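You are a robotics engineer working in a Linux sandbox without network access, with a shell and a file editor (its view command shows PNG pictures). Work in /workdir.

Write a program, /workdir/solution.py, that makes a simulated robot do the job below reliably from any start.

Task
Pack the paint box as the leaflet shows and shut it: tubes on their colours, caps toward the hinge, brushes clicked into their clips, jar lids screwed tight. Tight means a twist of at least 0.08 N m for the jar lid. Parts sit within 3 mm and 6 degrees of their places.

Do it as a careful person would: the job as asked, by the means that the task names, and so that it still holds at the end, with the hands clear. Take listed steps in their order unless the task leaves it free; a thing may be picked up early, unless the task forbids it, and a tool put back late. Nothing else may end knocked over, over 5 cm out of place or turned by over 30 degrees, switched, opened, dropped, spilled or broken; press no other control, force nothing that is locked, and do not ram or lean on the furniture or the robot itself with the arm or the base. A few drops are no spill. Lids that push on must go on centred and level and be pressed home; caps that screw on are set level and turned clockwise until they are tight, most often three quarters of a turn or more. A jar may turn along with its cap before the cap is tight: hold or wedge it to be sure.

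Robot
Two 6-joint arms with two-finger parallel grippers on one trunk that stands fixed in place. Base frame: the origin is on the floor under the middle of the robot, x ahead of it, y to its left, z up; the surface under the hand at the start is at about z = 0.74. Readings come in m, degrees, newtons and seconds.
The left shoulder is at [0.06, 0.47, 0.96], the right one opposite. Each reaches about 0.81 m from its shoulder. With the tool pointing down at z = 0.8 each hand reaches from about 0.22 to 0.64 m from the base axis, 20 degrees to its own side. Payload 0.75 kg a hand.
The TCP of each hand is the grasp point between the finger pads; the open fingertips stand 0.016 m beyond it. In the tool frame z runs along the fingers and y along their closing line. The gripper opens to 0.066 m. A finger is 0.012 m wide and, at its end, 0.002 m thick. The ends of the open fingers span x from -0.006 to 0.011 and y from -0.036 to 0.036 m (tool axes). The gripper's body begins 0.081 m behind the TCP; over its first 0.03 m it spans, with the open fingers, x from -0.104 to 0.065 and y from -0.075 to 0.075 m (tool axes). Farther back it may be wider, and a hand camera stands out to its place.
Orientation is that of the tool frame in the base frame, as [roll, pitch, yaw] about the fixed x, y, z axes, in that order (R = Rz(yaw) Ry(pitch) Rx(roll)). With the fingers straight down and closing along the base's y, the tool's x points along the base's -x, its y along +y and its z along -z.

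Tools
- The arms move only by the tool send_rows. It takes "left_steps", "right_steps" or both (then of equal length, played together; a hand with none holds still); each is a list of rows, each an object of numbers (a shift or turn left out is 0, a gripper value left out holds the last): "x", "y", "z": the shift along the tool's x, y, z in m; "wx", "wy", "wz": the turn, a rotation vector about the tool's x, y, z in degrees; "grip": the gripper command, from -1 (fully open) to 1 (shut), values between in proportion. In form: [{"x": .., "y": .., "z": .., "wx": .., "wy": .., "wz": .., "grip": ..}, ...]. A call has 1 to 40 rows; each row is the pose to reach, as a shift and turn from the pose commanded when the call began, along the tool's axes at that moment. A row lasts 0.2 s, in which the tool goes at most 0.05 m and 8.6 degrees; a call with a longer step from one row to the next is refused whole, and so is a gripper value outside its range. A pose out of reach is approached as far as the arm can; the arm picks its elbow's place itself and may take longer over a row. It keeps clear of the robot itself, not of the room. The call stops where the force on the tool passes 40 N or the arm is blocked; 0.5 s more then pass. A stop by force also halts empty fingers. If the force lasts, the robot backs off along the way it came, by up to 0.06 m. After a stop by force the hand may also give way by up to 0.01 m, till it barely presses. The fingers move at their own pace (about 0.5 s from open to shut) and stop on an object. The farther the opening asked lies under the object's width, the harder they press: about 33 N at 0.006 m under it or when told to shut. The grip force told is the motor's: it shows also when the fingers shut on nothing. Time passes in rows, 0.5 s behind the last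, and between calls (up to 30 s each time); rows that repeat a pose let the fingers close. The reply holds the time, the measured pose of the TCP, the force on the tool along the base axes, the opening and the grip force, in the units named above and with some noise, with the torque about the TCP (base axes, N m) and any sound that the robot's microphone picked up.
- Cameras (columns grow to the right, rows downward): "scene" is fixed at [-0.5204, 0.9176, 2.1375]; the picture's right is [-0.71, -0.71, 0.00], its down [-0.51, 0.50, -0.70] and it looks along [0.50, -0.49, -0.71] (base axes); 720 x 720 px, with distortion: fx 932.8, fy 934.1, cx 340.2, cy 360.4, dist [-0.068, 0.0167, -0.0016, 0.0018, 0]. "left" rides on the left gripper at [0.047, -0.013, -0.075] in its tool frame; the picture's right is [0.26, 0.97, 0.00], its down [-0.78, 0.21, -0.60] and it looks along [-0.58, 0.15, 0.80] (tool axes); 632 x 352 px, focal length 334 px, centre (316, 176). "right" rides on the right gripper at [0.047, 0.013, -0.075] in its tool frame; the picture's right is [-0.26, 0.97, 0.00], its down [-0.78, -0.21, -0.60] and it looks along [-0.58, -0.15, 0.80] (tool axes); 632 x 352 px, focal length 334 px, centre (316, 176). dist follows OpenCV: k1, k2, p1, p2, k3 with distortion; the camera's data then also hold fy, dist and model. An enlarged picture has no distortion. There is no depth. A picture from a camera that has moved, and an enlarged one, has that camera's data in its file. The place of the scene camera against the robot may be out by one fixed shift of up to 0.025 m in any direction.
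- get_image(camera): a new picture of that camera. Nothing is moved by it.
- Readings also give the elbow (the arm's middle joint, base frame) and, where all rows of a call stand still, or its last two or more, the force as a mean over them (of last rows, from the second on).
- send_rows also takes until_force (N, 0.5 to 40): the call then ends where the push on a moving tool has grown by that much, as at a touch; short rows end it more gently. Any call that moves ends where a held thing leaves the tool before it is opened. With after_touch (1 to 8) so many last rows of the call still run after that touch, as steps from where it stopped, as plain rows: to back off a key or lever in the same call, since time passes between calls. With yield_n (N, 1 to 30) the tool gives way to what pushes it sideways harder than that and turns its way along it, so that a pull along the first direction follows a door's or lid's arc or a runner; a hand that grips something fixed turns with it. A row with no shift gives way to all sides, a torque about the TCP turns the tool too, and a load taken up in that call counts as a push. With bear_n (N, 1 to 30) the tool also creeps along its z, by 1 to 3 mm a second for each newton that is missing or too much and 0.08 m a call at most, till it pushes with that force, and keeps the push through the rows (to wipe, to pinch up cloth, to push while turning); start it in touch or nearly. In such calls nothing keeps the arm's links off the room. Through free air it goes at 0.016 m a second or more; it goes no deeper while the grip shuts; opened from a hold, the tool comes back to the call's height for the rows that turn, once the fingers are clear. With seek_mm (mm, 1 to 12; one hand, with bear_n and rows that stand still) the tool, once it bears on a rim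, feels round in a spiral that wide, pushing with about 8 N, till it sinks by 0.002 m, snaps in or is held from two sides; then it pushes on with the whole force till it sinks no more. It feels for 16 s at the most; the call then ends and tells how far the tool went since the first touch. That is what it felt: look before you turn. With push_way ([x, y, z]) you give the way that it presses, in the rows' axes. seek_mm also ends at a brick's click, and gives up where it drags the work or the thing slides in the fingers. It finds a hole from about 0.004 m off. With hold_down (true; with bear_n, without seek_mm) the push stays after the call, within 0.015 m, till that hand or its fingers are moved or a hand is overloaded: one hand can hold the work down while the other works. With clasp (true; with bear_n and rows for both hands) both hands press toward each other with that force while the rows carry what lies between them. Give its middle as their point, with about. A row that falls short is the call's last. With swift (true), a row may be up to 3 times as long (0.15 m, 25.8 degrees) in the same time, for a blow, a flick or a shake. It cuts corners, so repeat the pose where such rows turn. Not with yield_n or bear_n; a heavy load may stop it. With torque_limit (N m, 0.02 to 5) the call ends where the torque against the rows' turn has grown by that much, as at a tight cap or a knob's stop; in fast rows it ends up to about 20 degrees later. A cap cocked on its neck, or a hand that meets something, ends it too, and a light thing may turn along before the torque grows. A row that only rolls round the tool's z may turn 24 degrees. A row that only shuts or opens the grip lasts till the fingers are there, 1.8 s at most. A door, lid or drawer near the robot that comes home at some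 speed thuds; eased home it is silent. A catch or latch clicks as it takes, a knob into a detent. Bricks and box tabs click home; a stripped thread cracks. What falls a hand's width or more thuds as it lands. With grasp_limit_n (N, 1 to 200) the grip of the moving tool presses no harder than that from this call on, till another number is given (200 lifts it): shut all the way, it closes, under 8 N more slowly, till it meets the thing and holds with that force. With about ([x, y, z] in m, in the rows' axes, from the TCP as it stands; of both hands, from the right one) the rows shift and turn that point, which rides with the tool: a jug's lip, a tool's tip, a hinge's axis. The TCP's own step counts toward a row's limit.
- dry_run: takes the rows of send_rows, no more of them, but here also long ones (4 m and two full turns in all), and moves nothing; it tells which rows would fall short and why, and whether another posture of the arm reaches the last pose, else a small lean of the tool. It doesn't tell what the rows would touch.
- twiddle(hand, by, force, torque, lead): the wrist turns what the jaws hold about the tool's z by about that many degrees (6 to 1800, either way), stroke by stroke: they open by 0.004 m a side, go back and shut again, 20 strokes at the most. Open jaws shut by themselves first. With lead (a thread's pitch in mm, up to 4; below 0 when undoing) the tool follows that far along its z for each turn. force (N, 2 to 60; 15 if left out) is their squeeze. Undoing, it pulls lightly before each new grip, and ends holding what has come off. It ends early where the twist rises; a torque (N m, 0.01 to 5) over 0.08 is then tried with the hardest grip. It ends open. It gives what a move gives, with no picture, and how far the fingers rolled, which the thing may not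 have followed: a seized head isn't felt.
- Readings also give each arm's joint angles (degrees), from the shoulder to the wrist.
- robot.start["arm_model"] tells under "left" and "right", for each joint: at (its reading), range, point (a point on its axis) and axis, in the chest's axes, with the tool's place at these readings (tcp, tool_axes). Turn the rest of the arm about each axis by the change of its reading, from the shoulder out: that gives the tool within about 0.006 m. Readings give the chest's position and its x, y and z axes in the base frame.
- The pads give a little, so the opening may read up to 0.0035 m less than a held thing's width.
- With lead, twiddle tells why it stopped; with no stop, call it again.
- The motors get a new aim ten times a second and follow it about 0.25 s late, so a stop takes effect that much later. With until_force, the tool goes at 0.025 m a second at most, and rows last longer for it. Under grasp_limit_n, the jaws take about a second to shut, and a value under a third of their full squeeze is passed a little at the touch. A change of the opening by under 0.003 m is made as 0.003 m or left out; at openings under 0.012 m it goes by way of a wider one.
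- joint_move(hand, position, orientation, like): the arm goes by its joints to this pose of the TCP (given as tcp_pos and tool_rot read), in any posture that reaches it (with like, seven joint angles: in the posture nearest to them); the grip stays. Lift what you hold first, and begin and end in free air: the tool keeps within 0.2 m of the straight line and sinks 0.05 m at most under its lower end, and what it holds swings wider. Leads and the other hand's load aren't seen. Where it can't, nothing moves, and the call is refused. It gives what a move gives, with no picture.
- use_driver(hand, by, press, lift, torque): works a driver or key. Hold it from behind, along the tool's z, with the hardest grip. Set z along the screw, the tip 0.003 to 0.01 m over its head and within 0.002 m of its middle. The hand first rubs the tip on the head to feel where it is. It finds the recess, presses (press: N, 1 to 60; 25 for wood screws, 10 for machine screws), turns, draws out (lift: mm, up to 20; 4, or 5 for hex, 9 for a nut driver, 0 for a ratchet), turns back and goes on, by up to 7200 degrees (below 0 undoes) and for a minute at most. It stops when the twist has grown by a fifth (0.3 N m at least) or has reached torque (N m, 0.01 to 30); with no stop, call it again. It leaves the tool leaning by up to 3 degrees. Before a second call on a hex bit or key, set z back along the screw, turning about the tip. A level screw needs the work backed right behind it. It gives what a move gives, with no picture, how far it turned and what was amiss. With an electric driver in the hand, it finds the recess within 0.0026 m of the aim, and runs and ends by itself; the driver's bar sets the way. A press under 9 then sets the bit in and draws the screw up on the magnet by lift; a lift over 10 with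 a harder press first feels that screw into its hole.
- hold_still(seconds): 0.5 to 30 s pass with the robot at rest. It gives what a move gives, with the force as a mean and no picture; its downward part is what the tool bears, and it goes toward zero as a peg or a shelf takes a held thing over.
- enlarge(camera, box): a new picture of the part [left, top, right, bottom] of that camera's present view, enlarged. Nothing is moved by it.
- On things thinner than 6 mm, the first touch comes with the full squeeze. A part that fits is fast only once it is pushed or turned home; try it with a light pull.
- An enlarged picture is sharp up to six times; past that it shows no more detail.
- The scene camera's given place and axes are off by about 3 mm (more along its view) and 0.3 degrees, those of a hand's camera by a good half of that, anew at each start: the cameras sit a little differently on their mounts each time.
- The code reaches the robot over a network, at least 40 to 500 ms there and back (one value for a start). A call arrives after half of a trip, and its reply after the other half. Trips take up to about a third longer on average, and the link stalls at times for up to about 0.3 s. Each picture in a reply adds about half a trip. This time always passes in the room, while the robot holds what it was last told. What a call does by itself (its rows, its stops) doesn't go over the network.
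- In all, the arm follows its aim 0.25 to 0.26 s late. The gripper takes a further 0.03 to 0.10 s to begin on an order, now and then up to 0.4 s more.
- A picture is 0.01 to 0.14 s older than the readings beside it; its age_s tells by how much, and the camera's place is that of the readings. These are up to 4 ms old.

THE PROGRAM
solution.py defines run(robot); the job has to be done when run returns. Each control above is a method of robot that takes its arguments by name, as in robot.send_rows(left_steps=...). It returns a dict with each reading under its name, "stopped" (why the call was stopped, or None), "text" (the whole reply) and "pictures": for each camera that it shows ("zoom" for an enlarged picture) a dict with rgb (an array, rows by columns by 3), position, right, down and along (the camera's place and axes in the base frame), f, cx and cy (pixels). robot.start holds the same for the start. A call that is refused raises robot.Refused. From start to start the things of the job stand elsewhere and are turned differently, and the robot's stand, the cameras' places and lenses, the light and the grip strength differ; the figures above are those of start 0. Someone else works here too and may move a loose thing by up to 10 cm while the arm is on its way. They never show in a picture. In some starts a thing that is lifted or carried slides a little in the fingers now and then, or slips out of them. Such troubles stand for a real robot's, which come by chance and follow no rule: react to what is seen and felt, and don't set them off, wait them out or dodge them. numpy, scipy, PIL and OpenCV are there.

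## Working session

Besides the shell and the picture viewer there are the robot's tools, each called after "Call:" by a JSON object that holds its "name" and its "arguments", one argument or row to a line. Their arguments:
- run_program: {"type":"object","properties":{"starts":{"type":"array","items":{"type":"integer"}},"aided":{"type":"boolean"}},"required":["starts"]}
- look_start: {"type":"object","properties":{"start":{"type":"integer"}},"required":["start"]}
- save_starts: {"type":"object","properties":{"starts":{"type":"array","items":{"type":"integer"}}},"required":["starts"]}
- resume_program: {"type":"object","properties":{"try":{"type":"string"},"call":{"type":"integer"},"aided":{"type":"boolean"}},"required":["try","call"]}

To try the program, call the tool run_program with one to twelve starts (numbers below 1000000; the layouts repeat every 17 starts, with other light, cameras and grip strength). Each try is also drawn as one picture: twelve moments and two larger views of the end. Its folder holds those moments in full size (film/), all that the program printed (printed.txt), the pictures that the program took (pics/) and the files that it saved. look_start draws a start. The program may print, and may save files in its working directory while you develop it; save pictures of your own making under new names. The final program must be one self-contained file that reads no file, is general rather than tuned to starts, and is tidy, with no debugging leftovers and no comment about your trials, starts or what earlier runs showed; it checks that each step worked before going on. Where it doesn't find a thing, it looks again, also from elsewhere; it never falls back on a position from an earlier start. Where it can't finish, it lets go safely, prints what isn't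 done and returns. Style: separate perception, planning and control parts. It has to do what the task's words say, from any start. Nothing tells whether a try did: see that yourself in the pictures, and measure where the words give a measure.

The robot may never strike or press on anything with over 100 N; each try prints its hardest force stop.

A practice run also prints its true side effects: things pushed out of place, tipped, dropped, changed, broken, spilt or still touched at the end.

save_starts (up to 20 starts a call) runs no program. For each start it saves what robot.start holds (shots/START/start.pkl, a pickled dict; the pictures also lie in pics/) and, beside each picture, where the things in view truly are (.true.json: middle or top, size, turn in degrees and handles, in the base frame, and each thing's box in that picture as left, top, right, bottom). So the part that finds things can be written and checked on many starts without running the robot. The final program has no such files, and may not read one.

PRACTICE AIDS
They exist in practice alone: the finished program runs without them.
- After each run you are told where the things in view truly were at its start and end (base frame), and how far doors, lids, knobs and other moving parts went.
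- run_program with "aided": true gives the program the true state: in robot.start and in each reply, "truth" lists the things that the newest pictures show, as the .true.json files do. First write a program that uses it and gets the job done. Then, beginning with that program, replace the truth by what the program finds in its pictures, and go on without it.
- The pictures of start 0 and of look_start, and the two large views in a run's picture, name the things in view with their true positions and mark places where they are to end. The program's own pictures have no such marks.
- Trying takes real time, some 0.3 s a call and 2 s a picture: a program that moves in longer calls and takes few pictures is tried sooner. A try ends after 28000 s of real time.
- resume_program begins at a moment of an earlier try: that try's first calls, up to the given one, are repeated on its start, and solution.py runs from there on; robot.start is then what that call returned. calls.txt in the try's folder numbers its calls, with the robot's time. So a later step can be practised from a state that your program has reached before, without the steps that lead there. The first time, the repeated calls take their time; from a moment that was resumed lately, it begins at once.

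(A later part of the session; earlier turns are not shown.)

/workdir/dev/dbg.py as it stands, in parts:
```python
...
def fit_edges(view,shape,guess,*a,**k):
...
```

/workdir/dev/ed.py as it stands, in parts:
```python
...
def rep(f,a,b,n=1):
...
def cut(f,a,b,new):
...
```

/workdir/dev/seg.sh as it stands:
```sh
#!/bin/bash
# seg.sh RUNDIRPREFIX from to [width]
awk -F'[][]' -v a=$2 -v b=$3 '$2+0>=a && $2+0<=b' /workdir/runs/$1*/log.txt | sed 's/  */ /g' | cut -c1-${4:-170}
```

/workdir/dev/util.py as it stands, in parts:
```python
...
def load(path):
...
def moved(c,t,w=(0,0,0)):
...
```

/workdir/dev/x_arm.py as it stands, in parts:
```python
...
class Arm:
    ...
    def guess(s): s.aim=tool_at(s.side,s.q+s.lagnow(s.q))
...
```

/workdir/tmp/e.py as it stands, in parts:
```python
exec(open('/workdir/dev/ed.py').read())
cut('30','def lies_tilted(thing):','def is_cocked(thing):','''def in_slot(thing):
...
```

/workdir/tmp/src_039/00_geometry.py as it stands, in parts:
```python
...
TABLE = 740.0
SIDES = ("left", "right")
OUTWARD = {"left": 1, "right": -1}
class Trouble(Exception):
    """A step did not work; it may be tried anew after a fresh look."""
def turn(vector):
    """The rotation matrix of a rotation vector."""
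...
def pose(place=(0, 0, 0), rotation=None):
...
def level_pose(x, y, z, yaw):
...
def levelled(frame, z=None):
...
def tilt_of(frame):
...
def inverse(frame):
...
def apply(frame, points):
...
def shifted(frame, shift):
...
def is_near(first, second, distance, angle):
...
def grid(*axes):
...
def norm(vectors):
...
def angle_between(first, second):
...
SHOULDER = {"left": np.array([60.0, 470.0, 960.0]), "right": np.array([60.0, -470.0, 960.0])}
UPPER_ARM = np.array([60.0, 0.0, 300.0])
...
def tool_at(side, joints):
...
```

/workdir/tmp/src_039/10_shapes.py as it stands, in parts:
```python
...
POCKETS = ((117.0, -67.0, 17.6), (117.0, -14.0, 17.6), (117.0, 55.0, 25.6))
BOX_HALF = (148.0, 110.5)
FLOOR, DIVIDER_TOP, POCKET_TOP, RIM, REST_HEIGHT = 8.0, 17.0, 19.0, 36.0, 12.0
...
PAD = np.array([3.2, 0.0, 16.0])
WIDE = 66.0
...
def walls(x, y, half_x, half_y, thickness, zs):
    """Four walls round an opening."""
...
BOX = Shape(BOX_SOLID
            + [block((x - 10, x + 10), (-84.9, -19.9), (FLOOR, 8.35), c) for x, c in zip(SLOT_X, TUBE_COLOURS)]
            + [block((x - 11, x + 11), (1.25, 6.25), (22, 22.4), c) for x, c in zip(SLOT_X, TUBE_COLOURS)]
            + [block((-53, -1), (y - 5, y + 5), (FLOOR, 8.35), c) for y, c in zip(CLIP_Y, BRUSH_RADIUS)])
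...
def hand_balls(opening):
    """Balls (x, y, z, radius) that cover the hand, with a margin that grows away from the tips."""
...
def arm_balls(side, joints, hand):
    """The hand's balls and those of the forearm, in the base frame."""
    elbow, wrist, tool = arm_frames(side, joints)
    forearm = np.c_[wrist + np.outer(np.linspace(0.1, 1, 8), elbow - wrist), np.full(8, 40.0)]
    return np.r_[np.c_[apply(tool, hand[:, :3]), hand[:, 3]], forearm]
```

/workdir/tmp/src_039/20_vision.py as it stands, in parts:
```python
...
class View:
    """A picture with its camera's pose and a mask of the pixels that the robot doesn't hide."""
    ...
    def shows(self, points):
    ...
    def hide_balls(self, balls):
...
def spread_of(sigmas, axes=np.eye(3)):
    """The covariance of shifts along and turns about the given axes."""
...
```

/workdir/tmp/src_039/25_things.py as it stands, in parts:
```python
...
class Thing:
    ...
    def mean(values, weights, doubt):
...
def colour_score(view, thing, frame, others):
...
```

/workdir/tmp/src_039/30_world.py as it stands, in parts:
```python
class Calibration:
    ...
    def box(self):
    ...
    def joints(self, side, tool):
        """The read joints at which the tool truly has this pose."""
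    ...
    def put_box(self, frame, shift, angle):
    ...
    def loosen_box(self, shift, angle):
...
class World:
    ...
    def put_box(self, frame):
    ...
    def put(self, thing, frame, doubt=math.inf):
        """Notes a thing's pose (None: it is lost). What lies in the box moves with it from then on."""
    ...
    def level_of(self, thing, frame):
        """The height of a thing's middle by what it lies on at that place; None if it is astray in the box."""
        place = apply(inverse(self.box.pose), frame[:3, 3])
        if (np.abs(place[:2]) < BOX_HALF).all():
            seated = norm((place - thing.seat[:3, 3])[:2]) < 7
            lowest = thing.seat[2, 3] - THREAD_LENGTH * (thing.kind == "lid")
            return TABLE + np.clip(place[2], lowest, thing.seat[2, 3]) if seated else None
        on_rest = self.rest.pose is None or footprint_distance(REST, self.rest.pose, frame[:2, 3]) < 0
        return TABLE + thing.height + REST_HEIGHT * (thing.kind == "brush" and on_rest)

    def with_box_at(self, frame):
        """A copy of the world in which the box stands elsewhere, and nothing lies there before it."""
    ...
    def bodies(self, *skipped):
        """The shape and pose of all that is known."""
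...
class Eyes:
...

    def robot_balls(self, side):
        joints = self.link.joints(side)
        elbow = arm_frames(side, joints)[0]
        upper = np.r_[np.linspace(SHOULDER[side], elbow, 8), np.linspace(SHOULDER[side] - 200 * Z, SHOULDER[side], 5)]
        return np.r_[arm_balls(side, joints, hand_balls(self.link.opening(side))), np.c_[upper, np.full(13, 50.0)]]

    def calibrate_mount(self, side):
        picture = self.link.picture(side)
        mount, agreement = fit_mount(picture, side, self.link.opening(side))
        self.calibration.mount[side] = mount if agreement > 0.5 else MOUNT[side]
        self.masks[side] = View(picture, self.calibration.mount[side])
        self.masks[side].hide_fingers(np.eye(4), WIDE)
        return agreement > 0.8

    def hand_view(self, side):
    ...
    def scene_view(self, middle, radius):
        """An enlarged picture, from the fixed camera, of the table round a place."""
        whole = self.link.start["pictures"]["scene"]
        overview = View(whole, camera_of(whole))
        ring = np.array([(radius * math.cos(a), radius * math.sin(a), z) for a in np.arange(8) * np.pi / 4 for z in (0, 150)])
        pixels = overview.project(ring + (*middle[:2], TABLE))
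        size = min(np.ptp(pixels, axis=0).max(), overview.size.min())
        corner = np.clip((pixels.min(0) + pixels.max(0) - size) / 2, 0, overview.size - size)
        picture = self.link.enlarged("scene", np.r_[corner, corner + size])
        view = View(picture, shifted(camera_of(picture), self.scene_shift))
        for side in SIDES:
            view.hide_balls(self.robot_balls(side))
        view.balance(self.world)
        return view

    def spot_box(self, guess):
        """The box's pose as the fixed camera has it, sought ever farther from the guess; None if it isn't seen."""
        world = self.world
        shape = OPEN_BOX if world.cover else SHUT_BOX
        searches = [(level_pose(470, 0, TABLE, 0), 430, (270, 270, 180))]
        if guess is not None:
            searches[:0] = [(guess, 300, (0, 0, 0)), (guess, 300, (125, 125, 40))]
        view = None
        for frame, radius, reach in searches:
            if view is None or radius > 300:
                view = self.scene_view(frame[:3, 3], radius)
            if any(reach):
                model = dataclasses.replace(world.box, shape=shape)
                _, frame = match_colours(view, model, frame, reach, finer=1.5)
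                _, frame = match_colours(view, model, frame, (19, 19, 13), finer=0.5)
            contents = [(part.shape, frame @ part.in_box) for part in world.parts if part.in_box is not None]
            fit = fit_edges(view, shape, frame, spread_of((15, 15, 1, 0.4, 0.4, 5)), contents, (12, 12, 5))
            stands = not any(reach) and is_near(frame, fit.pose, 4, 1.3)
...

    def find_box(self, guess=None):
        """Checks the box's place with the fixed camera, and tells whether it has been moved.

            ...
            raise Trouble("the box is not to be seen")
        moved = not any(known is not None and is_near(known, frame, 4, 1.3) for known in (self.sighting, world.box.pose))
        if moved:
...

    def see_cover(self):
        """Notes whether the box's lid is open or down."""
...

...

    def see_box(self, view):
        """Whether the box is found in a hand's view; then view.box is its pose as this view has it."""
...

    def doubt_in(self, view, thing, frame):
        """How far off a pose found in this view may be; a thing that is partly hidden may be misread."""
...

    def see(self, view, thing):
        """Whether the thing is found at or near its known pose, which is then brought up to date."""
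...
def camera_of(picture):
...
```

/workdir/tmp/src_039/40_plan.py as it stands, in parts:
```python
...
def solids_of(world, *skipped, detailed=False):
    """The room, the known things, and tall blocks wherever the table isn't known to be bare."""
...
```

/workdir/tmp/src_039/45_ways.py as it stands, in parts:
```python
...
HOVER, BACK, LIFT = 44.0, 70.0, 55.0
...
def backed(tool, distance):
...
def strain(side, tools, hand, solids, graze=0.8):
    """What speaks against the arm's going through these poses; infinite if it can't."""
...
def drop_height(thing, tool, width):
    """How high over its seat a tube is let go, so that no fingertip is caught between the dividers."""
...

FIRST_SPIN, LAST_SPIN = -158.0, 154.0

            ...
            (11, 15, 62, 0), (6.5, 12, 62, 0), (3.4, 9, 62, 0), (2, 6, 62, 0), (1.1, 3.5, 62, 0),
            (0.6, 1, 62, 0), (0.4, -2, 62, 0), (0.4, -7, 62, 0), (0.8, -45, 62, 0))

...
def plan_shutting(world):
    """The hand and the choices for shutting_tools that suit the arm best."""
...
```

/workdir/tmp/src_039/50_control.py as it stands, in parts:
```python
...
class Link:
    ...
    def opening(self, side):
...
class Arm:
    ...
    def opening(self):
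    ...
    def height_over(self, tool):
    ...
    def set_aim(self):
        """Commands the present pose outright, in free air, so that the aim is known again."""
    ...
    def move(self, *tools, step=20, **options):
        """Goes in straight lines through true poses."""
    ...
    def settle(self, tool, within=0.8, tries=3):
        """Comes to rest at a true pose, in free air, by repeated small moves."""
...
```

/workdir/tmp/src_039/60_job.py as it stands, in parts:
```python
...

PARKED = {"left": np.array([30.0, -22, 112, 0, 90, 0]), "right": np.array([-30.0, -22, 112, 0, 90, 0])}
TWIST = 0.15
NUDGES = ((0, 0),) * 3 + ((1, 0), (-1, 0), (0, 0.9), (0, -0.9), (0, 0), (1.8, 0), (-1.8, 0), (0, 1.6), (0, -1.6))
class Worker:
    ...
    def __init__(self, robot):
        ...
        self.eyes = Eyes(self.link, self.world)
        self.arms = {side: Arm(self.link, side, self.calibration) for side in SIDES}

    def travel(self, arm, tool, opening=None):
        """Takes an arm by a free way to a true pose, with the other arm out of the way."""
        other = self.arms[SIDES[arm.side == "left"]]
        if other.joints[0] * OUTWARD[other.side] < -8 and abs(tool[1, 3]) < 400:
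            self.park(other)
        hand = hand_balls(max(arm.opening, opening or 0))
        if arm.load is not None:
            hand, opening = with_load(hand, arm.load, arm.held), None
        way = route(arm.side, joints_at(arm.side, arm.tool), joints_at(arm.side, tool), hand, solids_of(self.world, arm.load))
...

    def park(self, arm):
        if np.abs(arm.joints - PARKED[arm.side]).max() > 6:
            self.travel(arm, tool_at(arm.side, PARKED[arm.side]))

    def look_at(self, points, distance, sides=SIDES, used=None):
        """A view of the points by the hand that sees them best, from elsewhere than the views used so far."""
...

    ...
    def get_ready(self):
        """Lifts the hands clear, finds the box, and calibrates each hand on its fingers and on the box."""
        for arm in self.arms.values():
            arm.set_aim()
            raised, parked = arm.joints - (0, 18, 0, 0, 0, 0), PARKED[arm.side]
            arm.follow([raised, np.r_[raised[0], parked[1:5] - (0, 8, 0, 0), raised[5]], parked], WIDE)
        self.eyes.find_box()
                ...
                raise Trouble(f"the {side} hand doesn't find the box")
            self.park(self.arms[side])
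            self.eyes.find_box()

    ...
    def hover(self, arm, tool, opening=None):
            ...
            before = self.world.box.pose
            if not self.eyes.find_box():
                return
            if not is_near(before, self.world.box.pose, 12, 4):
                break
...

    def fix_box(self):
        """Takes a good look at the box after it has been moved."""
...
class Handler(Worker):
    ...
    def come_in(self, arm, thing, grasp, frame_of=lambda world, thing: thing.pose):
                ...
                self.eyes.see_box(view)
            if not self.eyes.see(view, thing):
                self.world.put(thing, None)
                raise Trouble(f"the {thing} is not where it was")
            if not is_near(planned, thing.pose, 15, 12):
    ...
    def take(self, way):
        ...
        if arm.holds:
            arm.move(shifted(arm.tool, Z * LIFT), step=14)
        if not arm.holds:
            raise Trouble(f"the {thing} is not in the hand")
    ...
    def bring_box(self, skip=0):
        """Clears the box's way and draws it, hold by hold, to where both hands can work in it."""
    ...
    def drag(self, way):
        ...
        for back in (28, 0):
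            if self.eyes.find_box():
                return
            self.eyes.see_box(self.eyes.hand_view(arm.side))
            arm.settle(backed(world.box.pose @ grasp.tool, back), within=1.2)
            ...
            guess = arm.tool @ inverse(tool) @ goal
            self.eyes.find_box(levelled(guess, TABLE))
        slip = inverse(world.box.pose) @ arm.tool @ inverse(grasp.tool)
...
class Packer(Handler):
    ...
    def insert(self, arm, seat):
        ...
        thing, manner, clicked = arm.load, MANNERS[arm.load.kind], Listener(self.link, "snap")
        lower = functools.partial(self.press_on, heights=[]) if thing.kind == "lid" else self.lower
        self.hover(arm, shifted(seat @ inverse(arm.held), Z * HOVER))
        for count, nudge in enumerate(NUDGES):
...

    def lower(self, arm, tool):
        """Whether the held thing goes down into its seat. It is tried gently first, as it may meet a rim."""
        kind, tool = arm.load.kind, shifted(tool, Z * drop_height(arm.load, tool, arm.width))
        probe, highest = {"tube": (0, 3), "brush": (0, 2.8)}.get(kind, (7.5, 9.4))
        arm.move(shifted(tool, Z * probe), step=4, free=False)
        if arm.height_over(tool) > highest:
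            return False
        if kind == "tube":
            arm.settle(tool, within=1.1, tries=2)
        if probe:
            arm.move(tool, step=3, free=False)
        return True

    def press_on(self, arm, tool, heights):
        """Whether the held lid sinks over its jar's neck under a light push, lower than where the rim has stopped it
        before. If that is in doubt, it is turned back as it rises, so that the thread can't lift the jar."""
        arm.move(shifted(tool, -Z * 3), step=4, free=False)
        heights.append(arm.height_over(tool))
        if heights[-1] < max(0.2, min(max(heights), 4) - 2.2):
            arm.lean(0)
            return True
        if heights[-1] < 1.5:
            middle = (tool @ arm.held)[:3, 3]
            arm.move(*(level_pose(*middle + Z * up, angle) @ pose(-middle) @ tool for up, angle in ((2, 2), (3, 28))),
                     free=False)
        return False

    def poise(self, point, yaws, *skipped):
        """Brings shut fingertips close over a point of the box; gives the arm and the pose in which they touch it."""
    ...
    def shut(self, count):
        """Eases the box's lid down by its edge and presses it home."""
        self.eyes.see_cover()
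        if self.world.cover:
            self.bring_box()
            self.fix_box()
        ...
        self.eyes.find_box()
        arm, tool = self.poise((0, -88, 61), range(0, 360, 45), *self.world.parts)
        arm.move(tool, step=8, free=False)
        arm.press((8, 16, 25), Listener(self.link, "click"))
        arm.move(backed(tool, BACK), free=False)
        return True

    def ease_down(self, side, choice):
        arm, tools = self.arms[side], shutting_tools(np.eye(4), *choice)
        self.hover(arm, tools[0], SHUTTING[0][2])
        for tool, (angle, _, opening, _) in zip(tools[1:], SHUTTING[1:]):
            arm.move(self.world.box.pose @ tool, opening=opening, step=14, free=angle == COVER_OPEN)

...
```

```bash
cd /workdir && grep -n "=====" runs/039_start6/log.txt | tail -12; a=$(grep "pack tin 0" runs/039_start6/log.txt | head -1 | sed 's/\[\([0-9]*\)\].*/\1/'); dev/seg.sh 039_start6 $a $((a+75)) 170 | grep -v boxfit | head -60
```

```text
457:[584] ===== pack jar 0 t=1021 real=1436
481:[614] ===== pack jar 0 t=1066 real=1497
522:[674] ===== pack tin 0 t=1171 real=1629
547:[709] ===== pack tin 1 t=1292 real=1756
555:[714] ===== pack tin 2 t=1303 real=1768
570:[728] ===== pack tin 3 t=1328 real=1798
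594:[760] ===== pack lid 0 t=1416 real=1896
613:[783] ===== screw 0 t=1443 real=1940
660:[841] ===== pack lid 0 t=1552 real=2121
683:[873] ===== screw 0 t=1592 real=2178
730:[927] ===== inspect t=1701 real=2334
752:[935] ===== pack tin 0 t=1731 real=2362
[521] ok black brush sup 0.75 n 127 col 0.63 sh 0.80 [433.5 69.3 766.5] err [-2.5 2.3 0.5 -0.2]
[521] click_in True
[521] packed black brush True (array([-0.5, 0.5, 0. , -0.1]), 0) true [-0.4 -0.3 -0.5 1. ] tilt 1
[521] ===== pack tin 0 t=908 real=1304
[521] take tin right [ 510.5 -406.6 759. ] tilt 16 [ 15. 32. 101. -22. 42. -96.]
[524] ok tin sup 1.00 n 129 col 0.81 sh 1.00 [ 511.6 -400.8 759. ] err [ 0.6 2.2 -0. 0.2]
[525] settled [-0.3 0.3 1. ] 0.4
[526] ok tin sup 1.00 n 169 col 0.80 sh 1.00 [ 511.7 -400.8 759. ] err [ 0.7 2.2 -0. 0.1]
[527] settled [-0.5 -0.2 0.6] 0.3
[528] grip 0.0 -> 49.2
[532] held 0.84 257 [ 0. -0.2 0.5 -0. 0.7 -0.1] est [-2.7 0.4 41.7 0.4] true [-2.8 1.3 42. 1. ] tilt 1
[535] settled [-0.4 -0.9 -1.7] 0.4
[536] held 0.78 259 [ 0. -0. -0. 0. 0.5 0.3] est [ 1.4 -0.3 20.9 -0.4] true [ 1.2 0.2 21. 0. ] tilt 1
[539] settled [-0.1 -0.7 0.7] 0.2
[540] lowered False [ 1.5 -0.4 11.1]
[542] held 0.84 263 [ 0.1 0. -0.3 0. 1.5 -0.1] est [ 0.6 -1.1 20.5 0.3] true [-0.8 -0.7 20. 1. ] tilt 1
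[545] settled [-0.7 -0.1 0.7] 0.1
[546] lowered False [ 1.3 2.3 10.4]
[548] held 0.70 261 [-0. 0. -0. 0. -0.1 -0.2] est [-1.3 1. 22. -0.1] true [-2.8 1.3 22. 0. ] tilt 3
[551] settled [ 0.2 1.5 -1.1] 0.3
[553] lowered True [ 1.1 -1. 8. ]
[554] grip 54.2 -> 54.2
[557] NO tin sup 0.59 n 120 col 0.53 sh 0.99 [413. -77.4 767. ] err [-2. 2.6 -5. 0.4]
[557] ok tin sup 0.72 n 101 col 0.50 sh 0.83 [413.2 -85. 767. ] err [-1.8 -5. -5. 0.5]
[559] ok tin sup 0.82 n 108 col 0.58 sh 1.00 [412.8 -85.1 765.1] err [-2.2 -5.1 -6.9 0.9]
[561] ok tin sup 0.95 n 129 col 0.60 sh 1.00 [413.3 -84.9 764.6] err [-1.7 -4.9 -7.4 0.9]
[561] packed tin False (array([ 8.9, 0.4, 0. , -0.3]), 0) true [2.2 1.2 5. 0. ] tilt 21
[561] ===== pack tin 1 t=972 real=1387
[563] ok tin sup 0.95 n 139 col 0.48 sh 1.00 [412.7 -83.3 764.7] err [-2.3 -3.3 -7.3 0.6]
[563] take tin left [412.7 -83.3 764.7] tilt 35 [ -52. 59. 51. -24. 49. -131.]
[566] ok tin sup 0.98 n 207 col 0.74 sh 0.99 [412.5 -78.9 771. ] err [-2.5 1.1 -1. 0.2]
[566] PRINT Trying anew: the tin lies otherwise than planned.
[566] recover lution.py", line 2459, in pack self.take(way) ~~~~~~~~~^^^^^ File "solution.py", line 2735, in g r=f(s,*a,**k) File "solution.py", line 2283, in take self.c
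[569] ===== pack tin 2 t=990 real=1404
[569] take tin right [412.5 -78.9 771. ] tilt 8 [38. 38. 93. 39. 39. 98.]
[572] ok tin sup 0.75 n 129 col 0.66 sh 0.95 [413.4 -84.4 767. ] err [-1.6 -4.4 -5. 1. ]
[572] PRINT Trying anew: the tin lies otherwise than planned.
[572] recover lution.py", line 2459, in pack self.take(way) ~~~~~~~~~^^^^^ File "solution.py", line 2735, in g r=f(s,*a,**k) File "solution.py", line 2283, in take self.c
[574] grip 66.0 -> 66.0
[577] ===== pack tin 3 t=1008 real=1423
[577] take tin right [413.4 -84.4 767. ] tilt 16 [ 52. 57. 51. -10. 84. -38.]
[579] NO tin sup 0.65 n 173 col 0.49 sh 0.98 [412.4 -83.5 768. ] err [-2.6 -3.5 -4. 1.1]
[579] NO tin sup 0.57 n 129 col 0.55 sh 1.00 [412.8 -77.1 770.4] err [-2.2 2.9 -1.6 1. ]
[579] PRINT Trying anew: the tin is not where it was.
[579] recover ast): File "solution.py", line 2459, in pack self.take(way) ~~~~~~~~~^^^^^ File "solution.py", line 2735, in g r=f(s,*a,**k) File "solution.py", line 2283, 
[581] grip 66.0 -> 66.0
[584] ===== pack jar 0 t=1021 real=1436
[585] ! dry_run ['right hand would fall short: row 6 (row 6: joint 6 at its end (1 is at the shoulder); short by 0.007 m and 31.0 degrees; another posture of the arm reac
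[585] take jar right [ 387.3 -562. 758. ] tilt 0 [-15. 22. 122. -0. 36. -31.]
[587] ok jar sup 1.00 n 127 col 0.82 sh 0.99 [ 388.3 -560.6 758. ] err [ 2.3 1.4 -0. 1.2]
[590] settled [ 0.9 -0.6 -0.2] 0.3
[591] ok jar sup 0.96 n 189 col 0.81 sh 1.00 [ 388.2 -560.9 758. ] err [ 2.2 1.1 -0. 1.1]
[592] settled [-0. 0.7 0. ] 0.3
[593] grip 0.0 -> 33.1
```

```bash
cd /workdir && for r in runs/03[2-9]* runs/031* runs/029*; do echo "$r: $(grep -a 'PRINT Trying' $r/log.txt | sed 's/.*anew: //' | sort | uniq -c | sort -rn | head -5 | tr -s ' ' | cut -c1-60| tr '\n' ';')"; done; echo; grep -ah "heard" runs/03*/log.txt | sed 's/^\[[0-9]*\] *! //' | grep -ao "heard[^']*" | sort | uniq -c; dev/seg.sh 039_start2 470 520 200 | grep -v boxfit
```

```text
runs/032_start0:  2 the red tube lies otherwise than planned.; 1 the red tube is not in the hand.; 1 the orange tube is not where it was.;
runs/032_start12:  1 the fingers have lost their hold in turning.;
runs/033_start11: 
runs/033_start3:  5 the lid is not to be found.; 1 the red tube is not where it was.; 1 the hand has missed the lid.; 1 the box is not to be seen.;
runs/033_start5:  2 the tin is not where it was.; 1 the yellow tube is not where it was.; 1 the box has been moved.; 1 stopped in row 8 (left hand): the held thing left the too; 1 stopped in row 4 (left hand): the held thing left the too;
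runs/033_start6:  8 there is no way to bring the box to hand.;
runs/034_start3: 
runs/035_start3:  2 the lid is not to be found.; 1 the lid is not where it was.;
runs/036_start3: 
runs/037_start1:  4 there is no way to move the yellow tube.; 4 there is no way to move the white tube.;
runs/037_start3:  1 the box is not to be seen.; 1 stopped in row 4 (left hand): the held thing left the too;
runs/037_start6:  8 the arm has no free way.;
runs/037_start8:  3 stopped in row 5 (left hand): the arm was blocked; the co; 2 stopped in row 8 (left hand): the arm was blocked; the co; 1 stopped in row 9 (left hand): the arm was blocked; the co; 1 stopped in row 7 (right hand): the arm was blocked; the c; 1 stopped in row 7 (left hand): the arm was blocked; the co;
runs/038_start1:  2 the yellow tube is not where it was.; 1 the yellow tube is not to be found.;
runs/039_start10:  1 the lid is not where it was.; 1 the jar doesn't go in.; 1 the box is not to be seen.;
runs/039_start13:  1 the white tube is not where it was.; 1 a pose was out of reach.;
runs/039_start2:  3 the black brush is not where it was.; 1 the jar doesn't go in.; 1 the blue tube lies otherwise than planned.; 1 the blue tube is not in the hand.;
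runs/039_start4:  1 the yellow tube is not where it was.; 1 the tin doesn't go in.;
runs/039_start6:  4 the tin lies otherwise than planned.; 4 the tin is not where it was.;
runs/039_start7: 
runs/039_start8:  1 the tin doesn't go in.; 1 stopped in row 7 (left hand): the arm was blocked; the co;
runs/039_start9:  3 the box is not to be seen.;
runs/031_start0:  2 the lid is not to be found.; 1 the lid is not where it was.; 1 the jar doesn't go in.; 1 the fingers have lost their hold in turning.; 1 the blue tube is not in the hand.;
runs/031_start12:  5 the orange tube is not to be found.; 1 the orange tube is not where it was.; 1 stopped in row 4 (right hand): the held thing left the to; 1 a pose was out of reach.;
runs/029_start0:  58 joint_move was refused: it found no way there; nothing m; 8 the red brush doesn't go in.; 8 the arm has no free way.; 7 the box is not to be seen.; 7 stopped in row 8 (right hand): the force on the tool pass;
runs/029_start12:  19 the arm has no free way.; 15 there is no way to move the white tube.; 7 the white tube is not to be found.; 5 the orange tube is not where it was.; 1 the white tube is not in the hand.;

     48 heard: snap
      9 heard: thud
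[473] settled [-0.4 -0.4 -0.2] 0.3
[473] poised left [-27. 53.1 30. ] tilt 0 [-44. 51. 60. -1. 71. 131.]
[475] ! send_rows ['heard: snap']
[476] pressed [-26. 54.1 30.8]
[480] ok blue brush sup 0.87 n 126 col 0.77 sh 0.85 [451.7 81.9 765.5] err [-2.3 -3.1 -0.5 -0.5]
[480] click_in True
[480] packed blue brush True (array([ 0.1, 0.1, 0. , -0. ]), 0) true [0.3 0.7 0.5 0. ] tilt 1
[480] ===== pack black brush 0 t=1074 real=1394
[480] take black brush right [ 541.6 -218.5 757.5] tilt 25 [18. 59. 52. 24. 78. 10.]
[483] ok black brush sup 0.65 n 151 col 0.59 sh 0.60 [ 540. -225. 757.5] err [-6. -6. 0.5 -0.8]
[485] settled [-0.7 -0.5 -0.6] 0.3
[486] NO black brush sup 0.45 n 170 col 0.45 sh 0.63 [ 538.6 -224.8 757.5] err [ -7.4 -5.8 0.5 178.9]
[486] NO black brush sup 0.45 n 170 col 0.45 sh 0.63 [ 538.6 -224.8 757.5] err [ -7.4 -5.8 0.5 178.9]
[486] PRINT Trying anew: the black brush is not where it was.
[486] recover File "solution.py", line 2459, in pack self.take(way) ~~~~~~~~~^^^^^ File "solution.py", line 2735, in g r=f(s,*a,**k) File "solution.py", line 2283, in take self.come_in(arm, thing, gra
[488] grip 30.7 -> 30.8
[491] ===== pack black brush 1 t=1101 real=1421
[493] take black brush right [ 541.1 -224.2 757.4] tilt 25 [18. 58. 54. 24. 77. 10.]
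[495] ok black brush sup 0.66 n 155 col 0.57 sh 0.63 [ 540.2 -224.9 757.5] err [-5.8 -5.9 0.5 -0.9]
[498] settled [ 0.1 -0.8 -2. ] 0.1
[499] NO black brush sup 0.66 n 172 col 0.44 sh 0.62 [ 539.4 -224.7 757.5] err [ -6.6 -5.7 0.5 178.8]
[499] NO black brush sup 0.66 n 172 col 0.44 sh 0.62 [ 539.4 -224.7 757.5] err [ -6.6 -5.7 0.5 178.8]
[499] PRINT Trying anew: the black brush is not where it was.
[499] recover File "solution.py", line 2459, in pack self.take(way) ~~~~~~~~~^^^^^ File "solution.py", line 2735, in g r=f(s,*a,**k) File "solution.py", line 2283, in take self.come_in(arm, thing, gra
[501] grip 31.1 -> 31.1
[504] ===== pack black brush 2 t=1121 real=1446
[506] take black brush right [ 540.6 -224.4 757.4] tilt 20 [20. 60. 50. 19. 80. 15.]
[508] ok black brush sup 0.76 n 147 col 0.58 sh 0.61 [ 539.9 -224.7 757.5] err [-6.1 -5.7 0.5 -1. ]
[509] settled [ 0.5 -0.6 -0.3] 0.3
[510] NO black brush sup 0.64 n 171 col 0.43 sh 0.63 [ 539.5 -224.3 757.5] err [ -6.5 -5.3 0.5 178.6]
[510] NO black brush sup 0.64 n 171 col 0.43 sh 0.63 [ 539.5 -224.3 757.5] err [ -6.5 -5.3 0.5 178.6]
[510] PRINT Trying anew: the black brush is not where it was.
[510] recover File "solution.py", line 2459, in pack self.take(way) ~~~~~~~~~^^^^^ File "solution.py", line 2735, in g r=f(s,*a,**k) File "solution.py", line 2283, in take self.come_in(arm, thing, gra
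[512] grip 32.1 -> 32.2
[515] ===== pack black brush 3 t=1140 real=1473
[517] take black brush right [ 541.2 -224.6 757.4] tilt 20 [20. 60. 50. 19. 80. 15.]
[519] ok black brush sup 0.81 n 154 col 0.60 sh 0.60 [ 539.9 -224.4 757.5] err [-6.1 -5.4 0.5 -1.1]
```

```bash
cd /workdir && grep -a "held thing left" -B6 -A14 runs/033_start5/log.txt runs/037_start3/log.txt | grep -av boxfit | sed 's/  */ /g; s/^runs.//; s/.log.txt//' | cut -c1-200 | head -70; cat dev/show.py; python3 dev/show.py 039_start2:483:"black brush" 039_start2:486:"black brush" 039_start2:499:"black brush"
```

```text
033_start5-[90] box moved [460.7 55.3]
033_start5-[92] box moved [432.3 55.9]
033_start5-[94] box moved [400. 50.7]
033_start5:[95] ! send_rows ['stopped in row 4 (left hand): the held thing left the tool; the commanded pose is now the measured one']
033_start5:[95] PRINT Trying anew: stopped in row 4 (left hand): the held thing left the tool; the commanded pose is now the measured one.
033_start5:[95] recover ptions) ~~~~~~~~~~~^^^^^^^^^^^^^^^^^^^^^^^^^^^^^^^^^^^^^ File "solution.py", line 1935, in follow reply = self.send(aims + aims[-1:], opening, **options) File "solution.py", li
033_start5-[96] grip 8.0 -> 8.0
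033_start5-[100] box moved [390.6 46.6]
033_start5-[100] ===== pack white tube 1 t=358 real=319
033_start5-[100] drag left [ 7. -16. 10.5] 1 [370. 40.] -90
033_start5-[105] settled [-0.4 0.1 0.9] 0.3
033_start5-[108] settled [ 0.8 -0.1 0.5] 0.2
033_start5-[109] grip 0.0 -> 35.7
033_start5-[111] box moved [379.7 46.7]
--
033_start5-[261] take red tube left [367.1 288.6 749.3] tilt 0 [-29. 26. 118. 0. 37. -60.]
033_start5-[263] ok red tube sup 0.98 n 173 col 0.79 sh 0.54 [369.6 288.5 749.2] err [ 0.6 -1.5 0.2 0.5] 0 4.132053500237667
033_start5-[265] settled [-0.2 -0.1 0.7] 0.3
033_start5-[266] ok red tube sup 0.96 n 218 col 0.82 sh 0.57 [369.7 288.5 749.2] err [ 0.7 -1.5 0.2 0.4] 0 2.510313768879523
033_start5-[268] settled [ 0.5 -0.1 -0.6] 0.1
033_start5-[269] grip 0.0 -> 20.8
033_start5:[270] ! send_rows ['stopped in row 8 (left hand): the held thing left the tool; the commanded pose is now the measured one']
033_start5:[270] PRINT Trying anew: stopped in row 8 (left hand): the held thing left the tool; the commanded pose is now the measured one.
033_start5:[270] recover ptions) ~~~~~~~~~~~^^^^^^^^^^^^^^^^^^^^^^^^^^^^^^^^^^^^^ File "solution.py", line 1935, in follow reply = self.send(aims + aims[-1:], opening, **options) File "solution.py", l
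033_start5-[273] ===== pack red tube 1 t=742 real=640
033_start5-[275] take red tube left [379. 290.9 749.1] tilt 0 [-28. 27. 116. 0. 38. -60.]
033_start5-[277] ok red tube sup 0.96 n 169 col 0.78 sh 0.50 [378.2 289.9 749.3] err [ 0.2 -2.1 0.3 0.2] 0 5.3296445646953154
033_start5-[280] settled [-0.5 0.6 -1. ] 0.3
033_start5-[281] ok red tube sup 0.98 n 225 col 0.80 sh 0.59 [379. 290.5 749.2] err [ 1. -1.5 0.2 0.2] 0 1.9908331177425034
033_start5-[282] settled [-0.2 -0.7 -0.5] 0.3
033_start5-[283] grip 0.0 -> 20.8
033_start5-[287] held 0.92 194 [-0.4 0.3 1.3 -0. -1. 0.1] est [ 0.2 -0.5 43.1 -0.2] true [ 0.5 -1. 45.5 -1. ] tilt 0
033_start5-[289] settled [-0. 0. 0.] 0.2
--
033_start5-[448] settled [0.3 0.5 0.4] 0.1
033_start5-[449] lowered True [ 0.7 -0.7 0.8]
033_start5-[450] grip 15.8 -> 15.8
033_start5-[452] grip 4.2 -> 3.6
033_start5-[455] settled [ 0.7 0.4 -0.2] 0.1
033_start5-[457] ! send_rows ['heard: snap']
033_start5:[459] ! send_rows ['stopped in row 4 (right hand): the held thing left the tool; the commanded pose is now the measured one']
033_start5-[459] click_in True [-2.4 -0.6 12.5]
033_start5-[462] ok blue brush sup 0.77 n 99 col 0.79 sh 0.71 [416.2 62.3 765.5] err [-0.8 -1.7 -0.5 0.2]
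033_start5-[462] packed blue brush True (array([ 0.1, 0.3, -0. , -0.1]), 0) true [-0.8 0.2 0.5 0. ] tilt 2
033_start5-[462] ===== pack black brush 0 t=1082 real=939
033_start5-[474] surveyed edge 228.0 box [364.2 32.7] white tube:3 yellow tube:3 orange tube:3 red tube:3 purple tube:3 blue tube:3 green tube:3 red brush:3 blue brush:4 black brush:12 tin:12 jar:12 j
033_start5-[474] take black brush right [ 370.4 -223. 757.6] tilt 28 [25. 38. 98. 27. 63. 12.]
033_start5-[476] ok black brush sup 0.92 n 155 col 0.61 sh 0.63 [ 370.5 -222.8 757.5] err [-2.5 -1.8 0.5 -0.6]
033_start5-[479] settled [0.5 1.8 0.7] 0.7
033_start5-[480] ok black brush sup 0.89 n 219 col 0.57 sh 0.66 [ 370.1 -222.4 757.5] err [-2.9 -1.4 0.5 -0.6]
--
037_start3-[112] box moved [438.4 22.4]
037_start3-[114] box moved [408.8 34.8]
037_start3-[116] box moved [380.8 44.2]
037_start3:[117] ! send_rows ['stopped in row 4 (left hand): the held thing left the tool; the commanded pose is now the measured one']
037_start3:[117] PRINT Trying anew: stopped in row 4 (left hand): the held thing left the tool; the commanded pose is now the measured one.
037_start3:[117] recover ptions) ~~~~~~~~~~~^^^^^^^^^^^^^^^^^^^^^^^^^^^^^^^^^^^^^ File "solution.py", line 1974, in follow reply = self.send(aims + aims[-1:], opening, **options) File "solution.py", l
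037_start3-[118] grip 8.0 -> 8.2
037_start3-[122] box moved [377.7 45.2]
037_start3-[122] ===== pack white tube 1 t=337 real=346
037_start3-[122] drag left [ 7. -16. 10.5] 1 [355. 40.] -90
037_start3-[126] settled [ 0.4 -0.3 -0.1] 0.3
037_start3-[129] settled [ 0.5 -0.1 0.5] 0.3
037_start3-[130] grip 0.0 -> 35.9
# show.py RUN:N:PART[:r] ... -> tmp/a.png ; part index (0-6 tubes, 7-9 brushes, 10 tin, 11-12 jars, 13-14 lids, b box, - none)
exec(open('/workdir/dev/replay.py').read())
def points(v,shape,T,others):
    o=outline_of(v,shape,T,others); px=v.project(apply(T,o.points))
    if len(px)==0: return px,np.zeros(0,bool)
    off,st=strongest(*edge_profiles(v,px,o.across,o.contrast,2),2); return px,(np.abs(off)<1.6)&(st>3)
def tile(v,items,centre,r,size=420):
    u=v.project(centre); rp=r*v.focal/norm(centre-v.eye); k=size/2/rp
    M=np.array([[k,0,size/2-k*u[0]],[0,k,size/2-k*u[1]]]); im=cv2.warpAffine(np.clip(v.rgb*v.gain,0,255).astype('u1')[...,::-1],M,(size,size),flags=cv2.INTER_CUBIC)
    for shape,T,others in items:
        for p,g in zip(*points(v,shape,T,others)): cv2.circle(im,tuple(np.round((M@(*p,1))*16).astype(int)),22,(0,255,0) if g else (0,0,255),-1,16,4)
    return im
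def sheet(ims,cols=3):
    ims=ims+[ims[0]*0]*(-len(ims)%cols if len(ims)>cols else 0); cv2.imwrite('/workdir/tmp/a.png',np.vstack([np.hstack(ims[k:k+cols]) for k in range(0,len(ims),cols)]))
if __name__=='__main__':
    Rs={}; ims=[]
    for a in sys.argv[1:]:
        run,n,k,*r=a.split(':'); R=Rs.get(run) or Rs.setdefault(run,Run(run+'*')); sn,w,e,v=R.view(R.index(int(n)))
        if k=='-': im=draw(v,mask=False); s=420/max(im.shape); im=cv2.resize(im,None,fx=s,fy=s,interpolation=cv2.INTER_AREA); ims.append(np.pad(im,((0,420-im.shape[0]),(0,420-im.shape[1]),(0,0)))); continue
        ok=v.side and e.see_box(v)
        if k=='b': ims.append(tile(v,[(BOX,v.box if ok else w.box.pose,w.bodies(w.box))],w.box.pose[:3,3],float(r[0]) if r else 200)); continue
        t=w.parts[int(k)]; hl=sn['held'].get(v.side,(None,))
        if hl[0]==int(k): h=e.see_held(v,t,hl[1]); t.pose=v.tool@(hl[1] if h is None else h); ok=h is not None
        else: ok=e.see(v,t)
        it=[(t.shape,t.pose,w.bodies(t))]; print(a,t,ok,'sup %.2f'%points(v,*it[0])[1].mean(),t.pose[:3,3],terr(sn['truth'],t,t.pose))
        ims.append(tile(v,it,t.pose[:3,3],float(r[0]) if r else t.shape.radius*1.5))
    sheet(ims)Traceback (most recent call last):
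  File "/workdir/dev/show.py", line 22, in <module>
    t=w.parts[int(k)]; hl=sn['held'].get(v.side,(None,))
              ~~~^^^
ValueError: invalid literal for int() with base 10: 'black brush'
```

```bash
cd /workdir && python3 dev/show.py 039_start2:483:9:130 039_start2:486:9:130 039_start2:499:9:130
```

```text
039_start2:483:9:130 black brush True sup 0.65 [ 540.   -225.04  757.5 ] [-6.   -6.04  0.5  -0.77]
039_start2:486:9:130 black brush False sup 0.58 [ 540.   -225.04  757.5 ] [-6.   -6.04  0.5  -0.77]
039_start2:499:9:130 black brush False sup 0.56 [ 540.19 -224.95  757.5 ] [-5.81 -5.95  0.5  -0.87]
```

View /workdir/tmp/a.png

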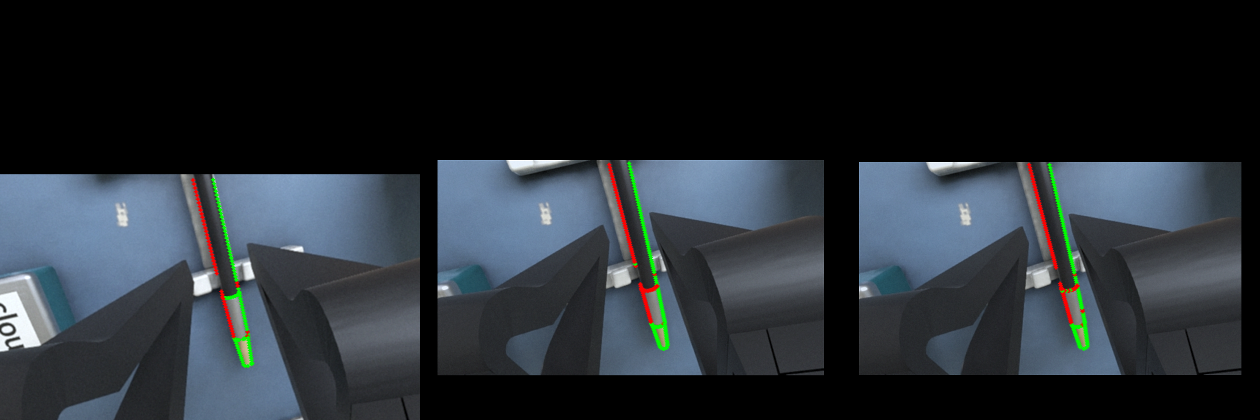

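```bash
cd /workdir && cat dev/ed.py && cat > tmp/e40.py <<'EOF'
exec(open('/workdir/dev/ed.py').read())
# robot mask
cut('30','    def robot_balls(self, side):','    def calibrate_mount','''    def robot_balls(self, side):
        return whole_arm_balls(side, self.link.joints(side), self.link.opening(side))

    def overview(self):
        picture = self.link.start["pictures"]["scene"]
        return View(picture, camera_of(picture))

    def share_hidden(self, side, joints):
        """How much of the table's middle an arm at these joints would hide from the fixed camera."""
        view = self.overview()
        view.hide_balls(whole_arm_balls(side, joints, WIDE))
        return 1 - view.shows(grid(np.arange(260, 700, 30), np.arange(-210, 280, 30), (TABLE, TABLE + 120))).mean()

''')
rep('30','''        whole = self.link.start["pictures"]["scene"]
        overview = View(whole, camera_of(whole))
''','''        overview = self.overview()
''')
rep('10','''    return np.r_[np.c_[apply(tool, hand[:, :3]), hand[:, 3]], forearm]
''','''    return np.r_[np.c_[apply(tool, hand[:, :3]), hand[:, 3]], forearm]


def whole_arm_balls(side, joints, opening):
    """Balls that cover an arm from its foot to its fingertips."""
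    shoulder, upper = SHOULDER[side], turn(Z * joints[0]) @ turn(Y * joints[1])
    middles = np.r_[shoulder - np.outer(range(0, 250, 50), Z), shoulder + np.outer(range(40, 310, 43), upper[:, 2]),
                    [shoulder + upper @ UPPER_ARM]]
    return np.r_[arm_balls(side, joints, hand_balls(opening)), np.c_[middles, np.full(len(middles), 50.0)]]
''')
cut('30','    def find_box(self, guess=None):','        moved = not any(','''    def find_box(self, side=None, guess=None):
        """Checks the box's place with the fixed camera, and tells whether it has been moved. Where an arm hides it,
        the hand of the given side looks instead; with a guess, that hand is taken to hold the box.

        While the box stays put, the fixed camera's pose is shifted till it has the box where the hands have it.
        """
        world = self.world
        frame = self.spot_box(world.box.pose if guess is None else guess)
        if frame is None:
            before, self.sighting = world.box.pose, None
            if side is None or not (self.see_box(self.hand_view(side)) if guess is None else self.follow_box(side, guess)):
                raise Trouble("the box is not to be seen")
            return not is_near(before, world.box.pose, 4, 1.3)
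''')
rep('30','''    def see_cover(self):''','''    def follow_box(self, side, guess):
        """Whether the hand that holds the box finds it in its own view, turned about the fingertips from the guess."""
        view, world = self.hand_view(side), self.world
        tips, fits = apply(view.tool, PAD), []
        for angle in range(-21, 22, 6):
            frame = level_pose(*tips, angle) @ pose(-tips) @ guess
            others = world.with_box_at(frame)
            fits.append(fit_edges(view, BOX, frame, spread_of((6, 6, 2, 1, 1, 4)), others.bodies(others.box), (8, 8, 3)))
        fit = max(fits, key=lambda fit: fit.support * (fit.count >= 50))
        if fit.support < 0.66 or fit.count < 50:
            return False
        self.calibration.put_box(fit.pose, 3, 0.7)
        world.put_box(self.calibration.box)
        return True

    def see_cover(self):''')
rep('30','''            seated = norm((place - thing.seat[:3, 3])[:2]) < 7
''','''            seated = norm((place - thing.seat[:3, 3])[:2]) < 7 and not (thing.kind in POCKETED and tilt_of(frame) > 10)
''')
rep('10','''BOX_HALF = ''','''POCKETED = ("tin", "jar")
BOX_HALF = ''')
rep('30','''    def doubt_in(self''','''    def still_shows(self, view, thing):
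        """Whether a thing's colours show at its known pose, though its edges may not."""
        score, share = colour_score(view, thing, thing.pose, self.world.bodies(thing))
        return score > 0.42 and share > 0.4

    def doubt_in(self''')
# planning
rep('45','''FIRST_SPIN, LAST_SPIN''','''# A pocket has less play than the arm's scatter, so a tin or jar goes in by one corner, which is then led along the
# walls. Each step has how far that corner stays off its place, its height over the rim, and a share of the tilt.
TIPPING = ((2, 3, 1), (2, -2.8, 1), (-1.8, -2.8, 1), (-1.8, -8, 0.8), (-0.8, -10, 0.3))


def plan_tipping(world, side, thing, held, tool):
    """The tool's poses that bring a held thing into the pocket where this pose seats it, by the best corner."""
    half, solids, options = thing.shape.half, solids_of(world, thing, detailed=True), []
    for sx, sy in itertools.product((-1, 1), (-1, 1)):
        corner, tilt = half * (sx, sy, -1), np.degrees(2.5 * np.array([-sy / half[1], sx / half[0], 0]))
        tools = [tool @ held @ pose(corner + (-sx * off, -sy * off, POCKET_TOP - FLOOR + height), turn(share * tilt))
                 @ pose(-corner) @ inverse(held) for off, height, share in TIPPING]
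        cost = strain(side, tools[2:], hand_balls(2 * abs(held[1, :3]) @ half), solids, 9)
        options.append((cost + angle_between(tools[0][:3, 2], -Z) / 10, tools))
    cost, tools = min(options, key=first_of)
    if cost == math.inf:
        raise Trouble(f"the arm can't tilt the {thing}")
    return tools


FIRST_SPIN, LAST_SPIN''')
rep('45',"(0.4, -7, 62, 0), (0.8, -45, 62, 0))","(0.4, -7, 62, 0), (0.8, -45, 62, 0), (0.8, -95, 62, 0))")
# job
rep('60','''PARKED = {"left": np.array([30.0, -22, 112, 0, 90, 0]), "right": np.array([-30.0, -22, 112, 0, 90, 0])}
''','''PARKING = ((30, -22, 112, 0, 90, 0), (45, -22, 112, 0, 90, 0), (15, 15, 68, 0, 97, 0), (0, 15, 68, 0, 97, 0))
''')
rep('60','''for side in SIDES}

    def travel''','''for side in SIDES}
        self.parked = {side: self.choose_parking(side) for side in SIDES}

    def choose_parking(self, side):
        """The joints at which an arm waits: the first of the choices, unless another hides much less."""
        choices = np.array(PARKING, float) * (OUTWARD[side], 1, 1, 1, 1, 1)
        hidden = [self.eyes.share_hidden(side, joints) for joints in choices]
        return choices[np.argmin(hidden + np.array([0, 0.05, 0.15, 0.18]))]

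    def travel''')
cut('60','    def park(self, arm):','    def look_at','''    def park(self, *arms):
        for arm in arms or self.arms.values():
            if np.abs(arm.joints - self.parked[arm.side]).max() > 6:
                self.travel(arm, tool_at(arm.side, self.parked[arm.side]))

    def find_box(self, side=None):
        """Checks the box's place; if it doesn't show, once more with the arms parked, and then by the hands."""
        for step in (lambda: self.eyes.find_box(side), lambda: self.park() or self.eyes.find_box()):
            with contextlib.suppress(Trouble):
                return step()
        self.calibration.loosen_box(45, 12)
        self.fix_box()

''')
rep('60','PARKED[arm.side]\n            arm.follow','self.parked[arm.side]\n            arm.follow')
rep('60','''            self.park(self.arms[side])
            self.eyes.find_box()''','''            self.park(self.arms[side])
            self.find_box()''')
rep('60','''        for arm in self.arms.values():
            self.park(arm)
        for y in''','''        self.park()
        for y in''')
rep('60','''            if not self.eyes.find_box():
                return
            if not is_near(before''','''            if not self.eyes.find_box(arm.side):
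                return
            if not is_near(before''')
rep('60','''            if not self.eyes.see(view, thing):
                self.world.put(thing, None)
                raise''','''            if not (self.eyes.see(view, thing) or back == 0 and self.eyes.still_shows(view, thing)):
                self.world.put(thing, None)
                raise''')
rep('60','''            if self.eyes.find_box():
                return
            self.eyes.see_box''','''            if self.eyes.find_box(arm.side):
                return
            self.eyes.see_box''')
rep('60','self.eyes.find_box(levelled(guess, TABLE))','self.eyes.find_box(arm.side, levelled(guess, TABLE))')
rep('60','''step=14)
        self.eyes.find_box()''','''step=14)
        self.find_box(arm.side)''')
rep('60','''            arm.set_aim()
        self.eyes.find_box()''','''            arm.set_aim()
        if self.world.box.pose is not None:
            self.find_box()''')
rep('60','''        lower = functools.partial(self.press_on, heights=[]) if thing.kind == "lid" else self.lower
''','''        lower = self.tip_in if thing.kind in POCKETED else self.lower
        if thing.kind == "lid":
            lower = functools.partial(self.press_on, heights=[])
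''')
cut('60','    def lower(self, arm, tool):','    def press_on','''    def lower(self, arm, tool):
        """Whether the held tube or brush goes down into its seat."""
        tool = shifted(tool, Z * drop_height(arm.load, tool, arm.width))
        arm.move(tool, step=4, free=False)
        if arm.height_over(tool) > 2.9:
            return False
        if arm.load.kind == "tube":
            arm.settle(tool, within=1.1, tries=2)
        return True

    def tip_in(self, arm, tool):
        """Whether the held tin or jar goes into its pocket, one corner first."""
        above, dipped, led, deeper, righted = plan_tipping(self.world, arm.side, arm.load, arm.held, tool)
        arm.settle(above, within=1.2)
        arm.settle(dipped, within=1.2, tries=2)
        arm.move(led, step=3, free=False)
        arm.move(deeper, step=3, free=False)
        if arm.height_over(deeper) > 2.6:
            arm.move(above, step=4, free=False)
            return False
        arm.move(righted, tool, step=3, free=False)
        if arm.height_over(tool) > 3.5:
            raise Trouble(f"the {arm.load} has turned in the fingers")
        return True

''')
rep('60','''        world = self.world
        self.eyes.find_box()
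        open_jars''','''        world = self.world
        self.find_box()
        open_jars''')
cut('60','        self.eyes.see_cover()\n        if self.world.cover:\n            self.bring_box()','        arm, tool = self.poise((0, -88','''        if self.is_open():
            self.bring_box()
            self.fix_box()
            self.ease_down(*plan_shutting(self.world))
            if self.is_open():
                return False
        self.find_box()
''')
rep('60','''        arm.move(backed(tool, BACK), free=False)
        return True
''','''        arm.move(backed(tool, BACK), free=False)
        return not self.is_open()

    def is_open(self):
        self.park()
        self.eyes.see_cover()
        return self.world.cover > 0
''')
rep('60','''            if not self.eyes.find_box(arm.side):
                return
            if not is_near(before''','''            if not self.eyes.find_box(arm.side if self.world.cover else None):
                return
            if not is_near(before''')
EOF
python3 tmp/e40.py; grep -n "PARKED" src/*.py dev/dbg.py; cat dev/r0.py
```

```text
import glob
def rep(f,a,b,n=1):
    p=glob.glob(f'/workdir/src/{f}*.py')[0] if f[0].isdigit() else '/workdir/'+f; s=open(p).read()
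    assert s.count(a)>=1,(f,a); assert n==0 or s.count(a)==n,(f,a,s.count(a)); open(p,'w').write(s.replace(a,b))
def cut(f,a,b,new):
    "replace from the start of a up to the start of b (None: the end)"
    p=glob.glob(f'/workdir/src/{f}*.py')[0] if f[0].isdigit() else '/workdir/'+f; s=open(p).read()
    assert s.count(a)==1,(f,a,s.count(a)); i=s.index(a); j=len(s) if b is None else s.index(b,i+1); open(p,'w').write(s[:i]+new+s[j:])
src/60_job.py:6:PARKED = {"left": np.array([30.0, -22, 112, 0, 90, 0]), "right": np.array([-30.0, -22, 112, 0, 90, 0])}
src/60_job.py:32:        if np.abs(arm.joints - PARKED[arm.side]).max() > 6:
src/60_job.py:33:            self.travel(arm, tool_at(arm.side, PARKED[arm.side]))
src/60_job.py:55:            raised, parked = arm.joints - (0, 18, 0, 0, 0, 0), PARKED[arm.side]
_run=run
def run(robot):
    if D.resume: Packer.begin=lambda s,c:True
    try: _run(robot)
    except Cap: print('CAPPED')
    finally: dsave()Traceback (most recent call last):
  File "/workdir/tmp/e40.py", line 74, in <module>
    rep('45','''FIRST_SPIN, LAST_SPIN''','''# A pocket has less play than the arm's scatter, so a tin or jar goes in by one corner, which is then led along the
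    ~~~^^^^^^^^^^^^^^^^^^^^^^^^^^^^^^^^^^^^^^^^^^^^^^^^^^^^^^^^^^^^^^^^^^^^^^^^^^^^^^^^^^^^^^^^^^^^^^^^^^^^^^^^^^^^^^^^^^^^^^^^^^^^^^^^^^^^^^^^^^^^^^^^^^^^^^^^
    # walls. Each step has how far that corner stays off its place, its height over the rim, and a share of the tilt.
    ^^^^^^^^^^^^^^^^^^^^^^^^^^^^^^^^^^^^^^^^^^^^^^^^^^^^^^^^^^^^^^^^^^^^^^^^^^^^^^^^^^^^^^^^^^^^^^^^^^^^^^^^^^^^^^^^^
    ...<17 lines>...
    
    
    FIRST_SPIN, LAST_SPIN''')
    ^^^^^^^^^^^^^^^^^^^^^^^^^
  File "<string>", line 4, in rep
AssertionError: ('45', 'FIRST_SPIN, LAST_SPIN', 2)
```

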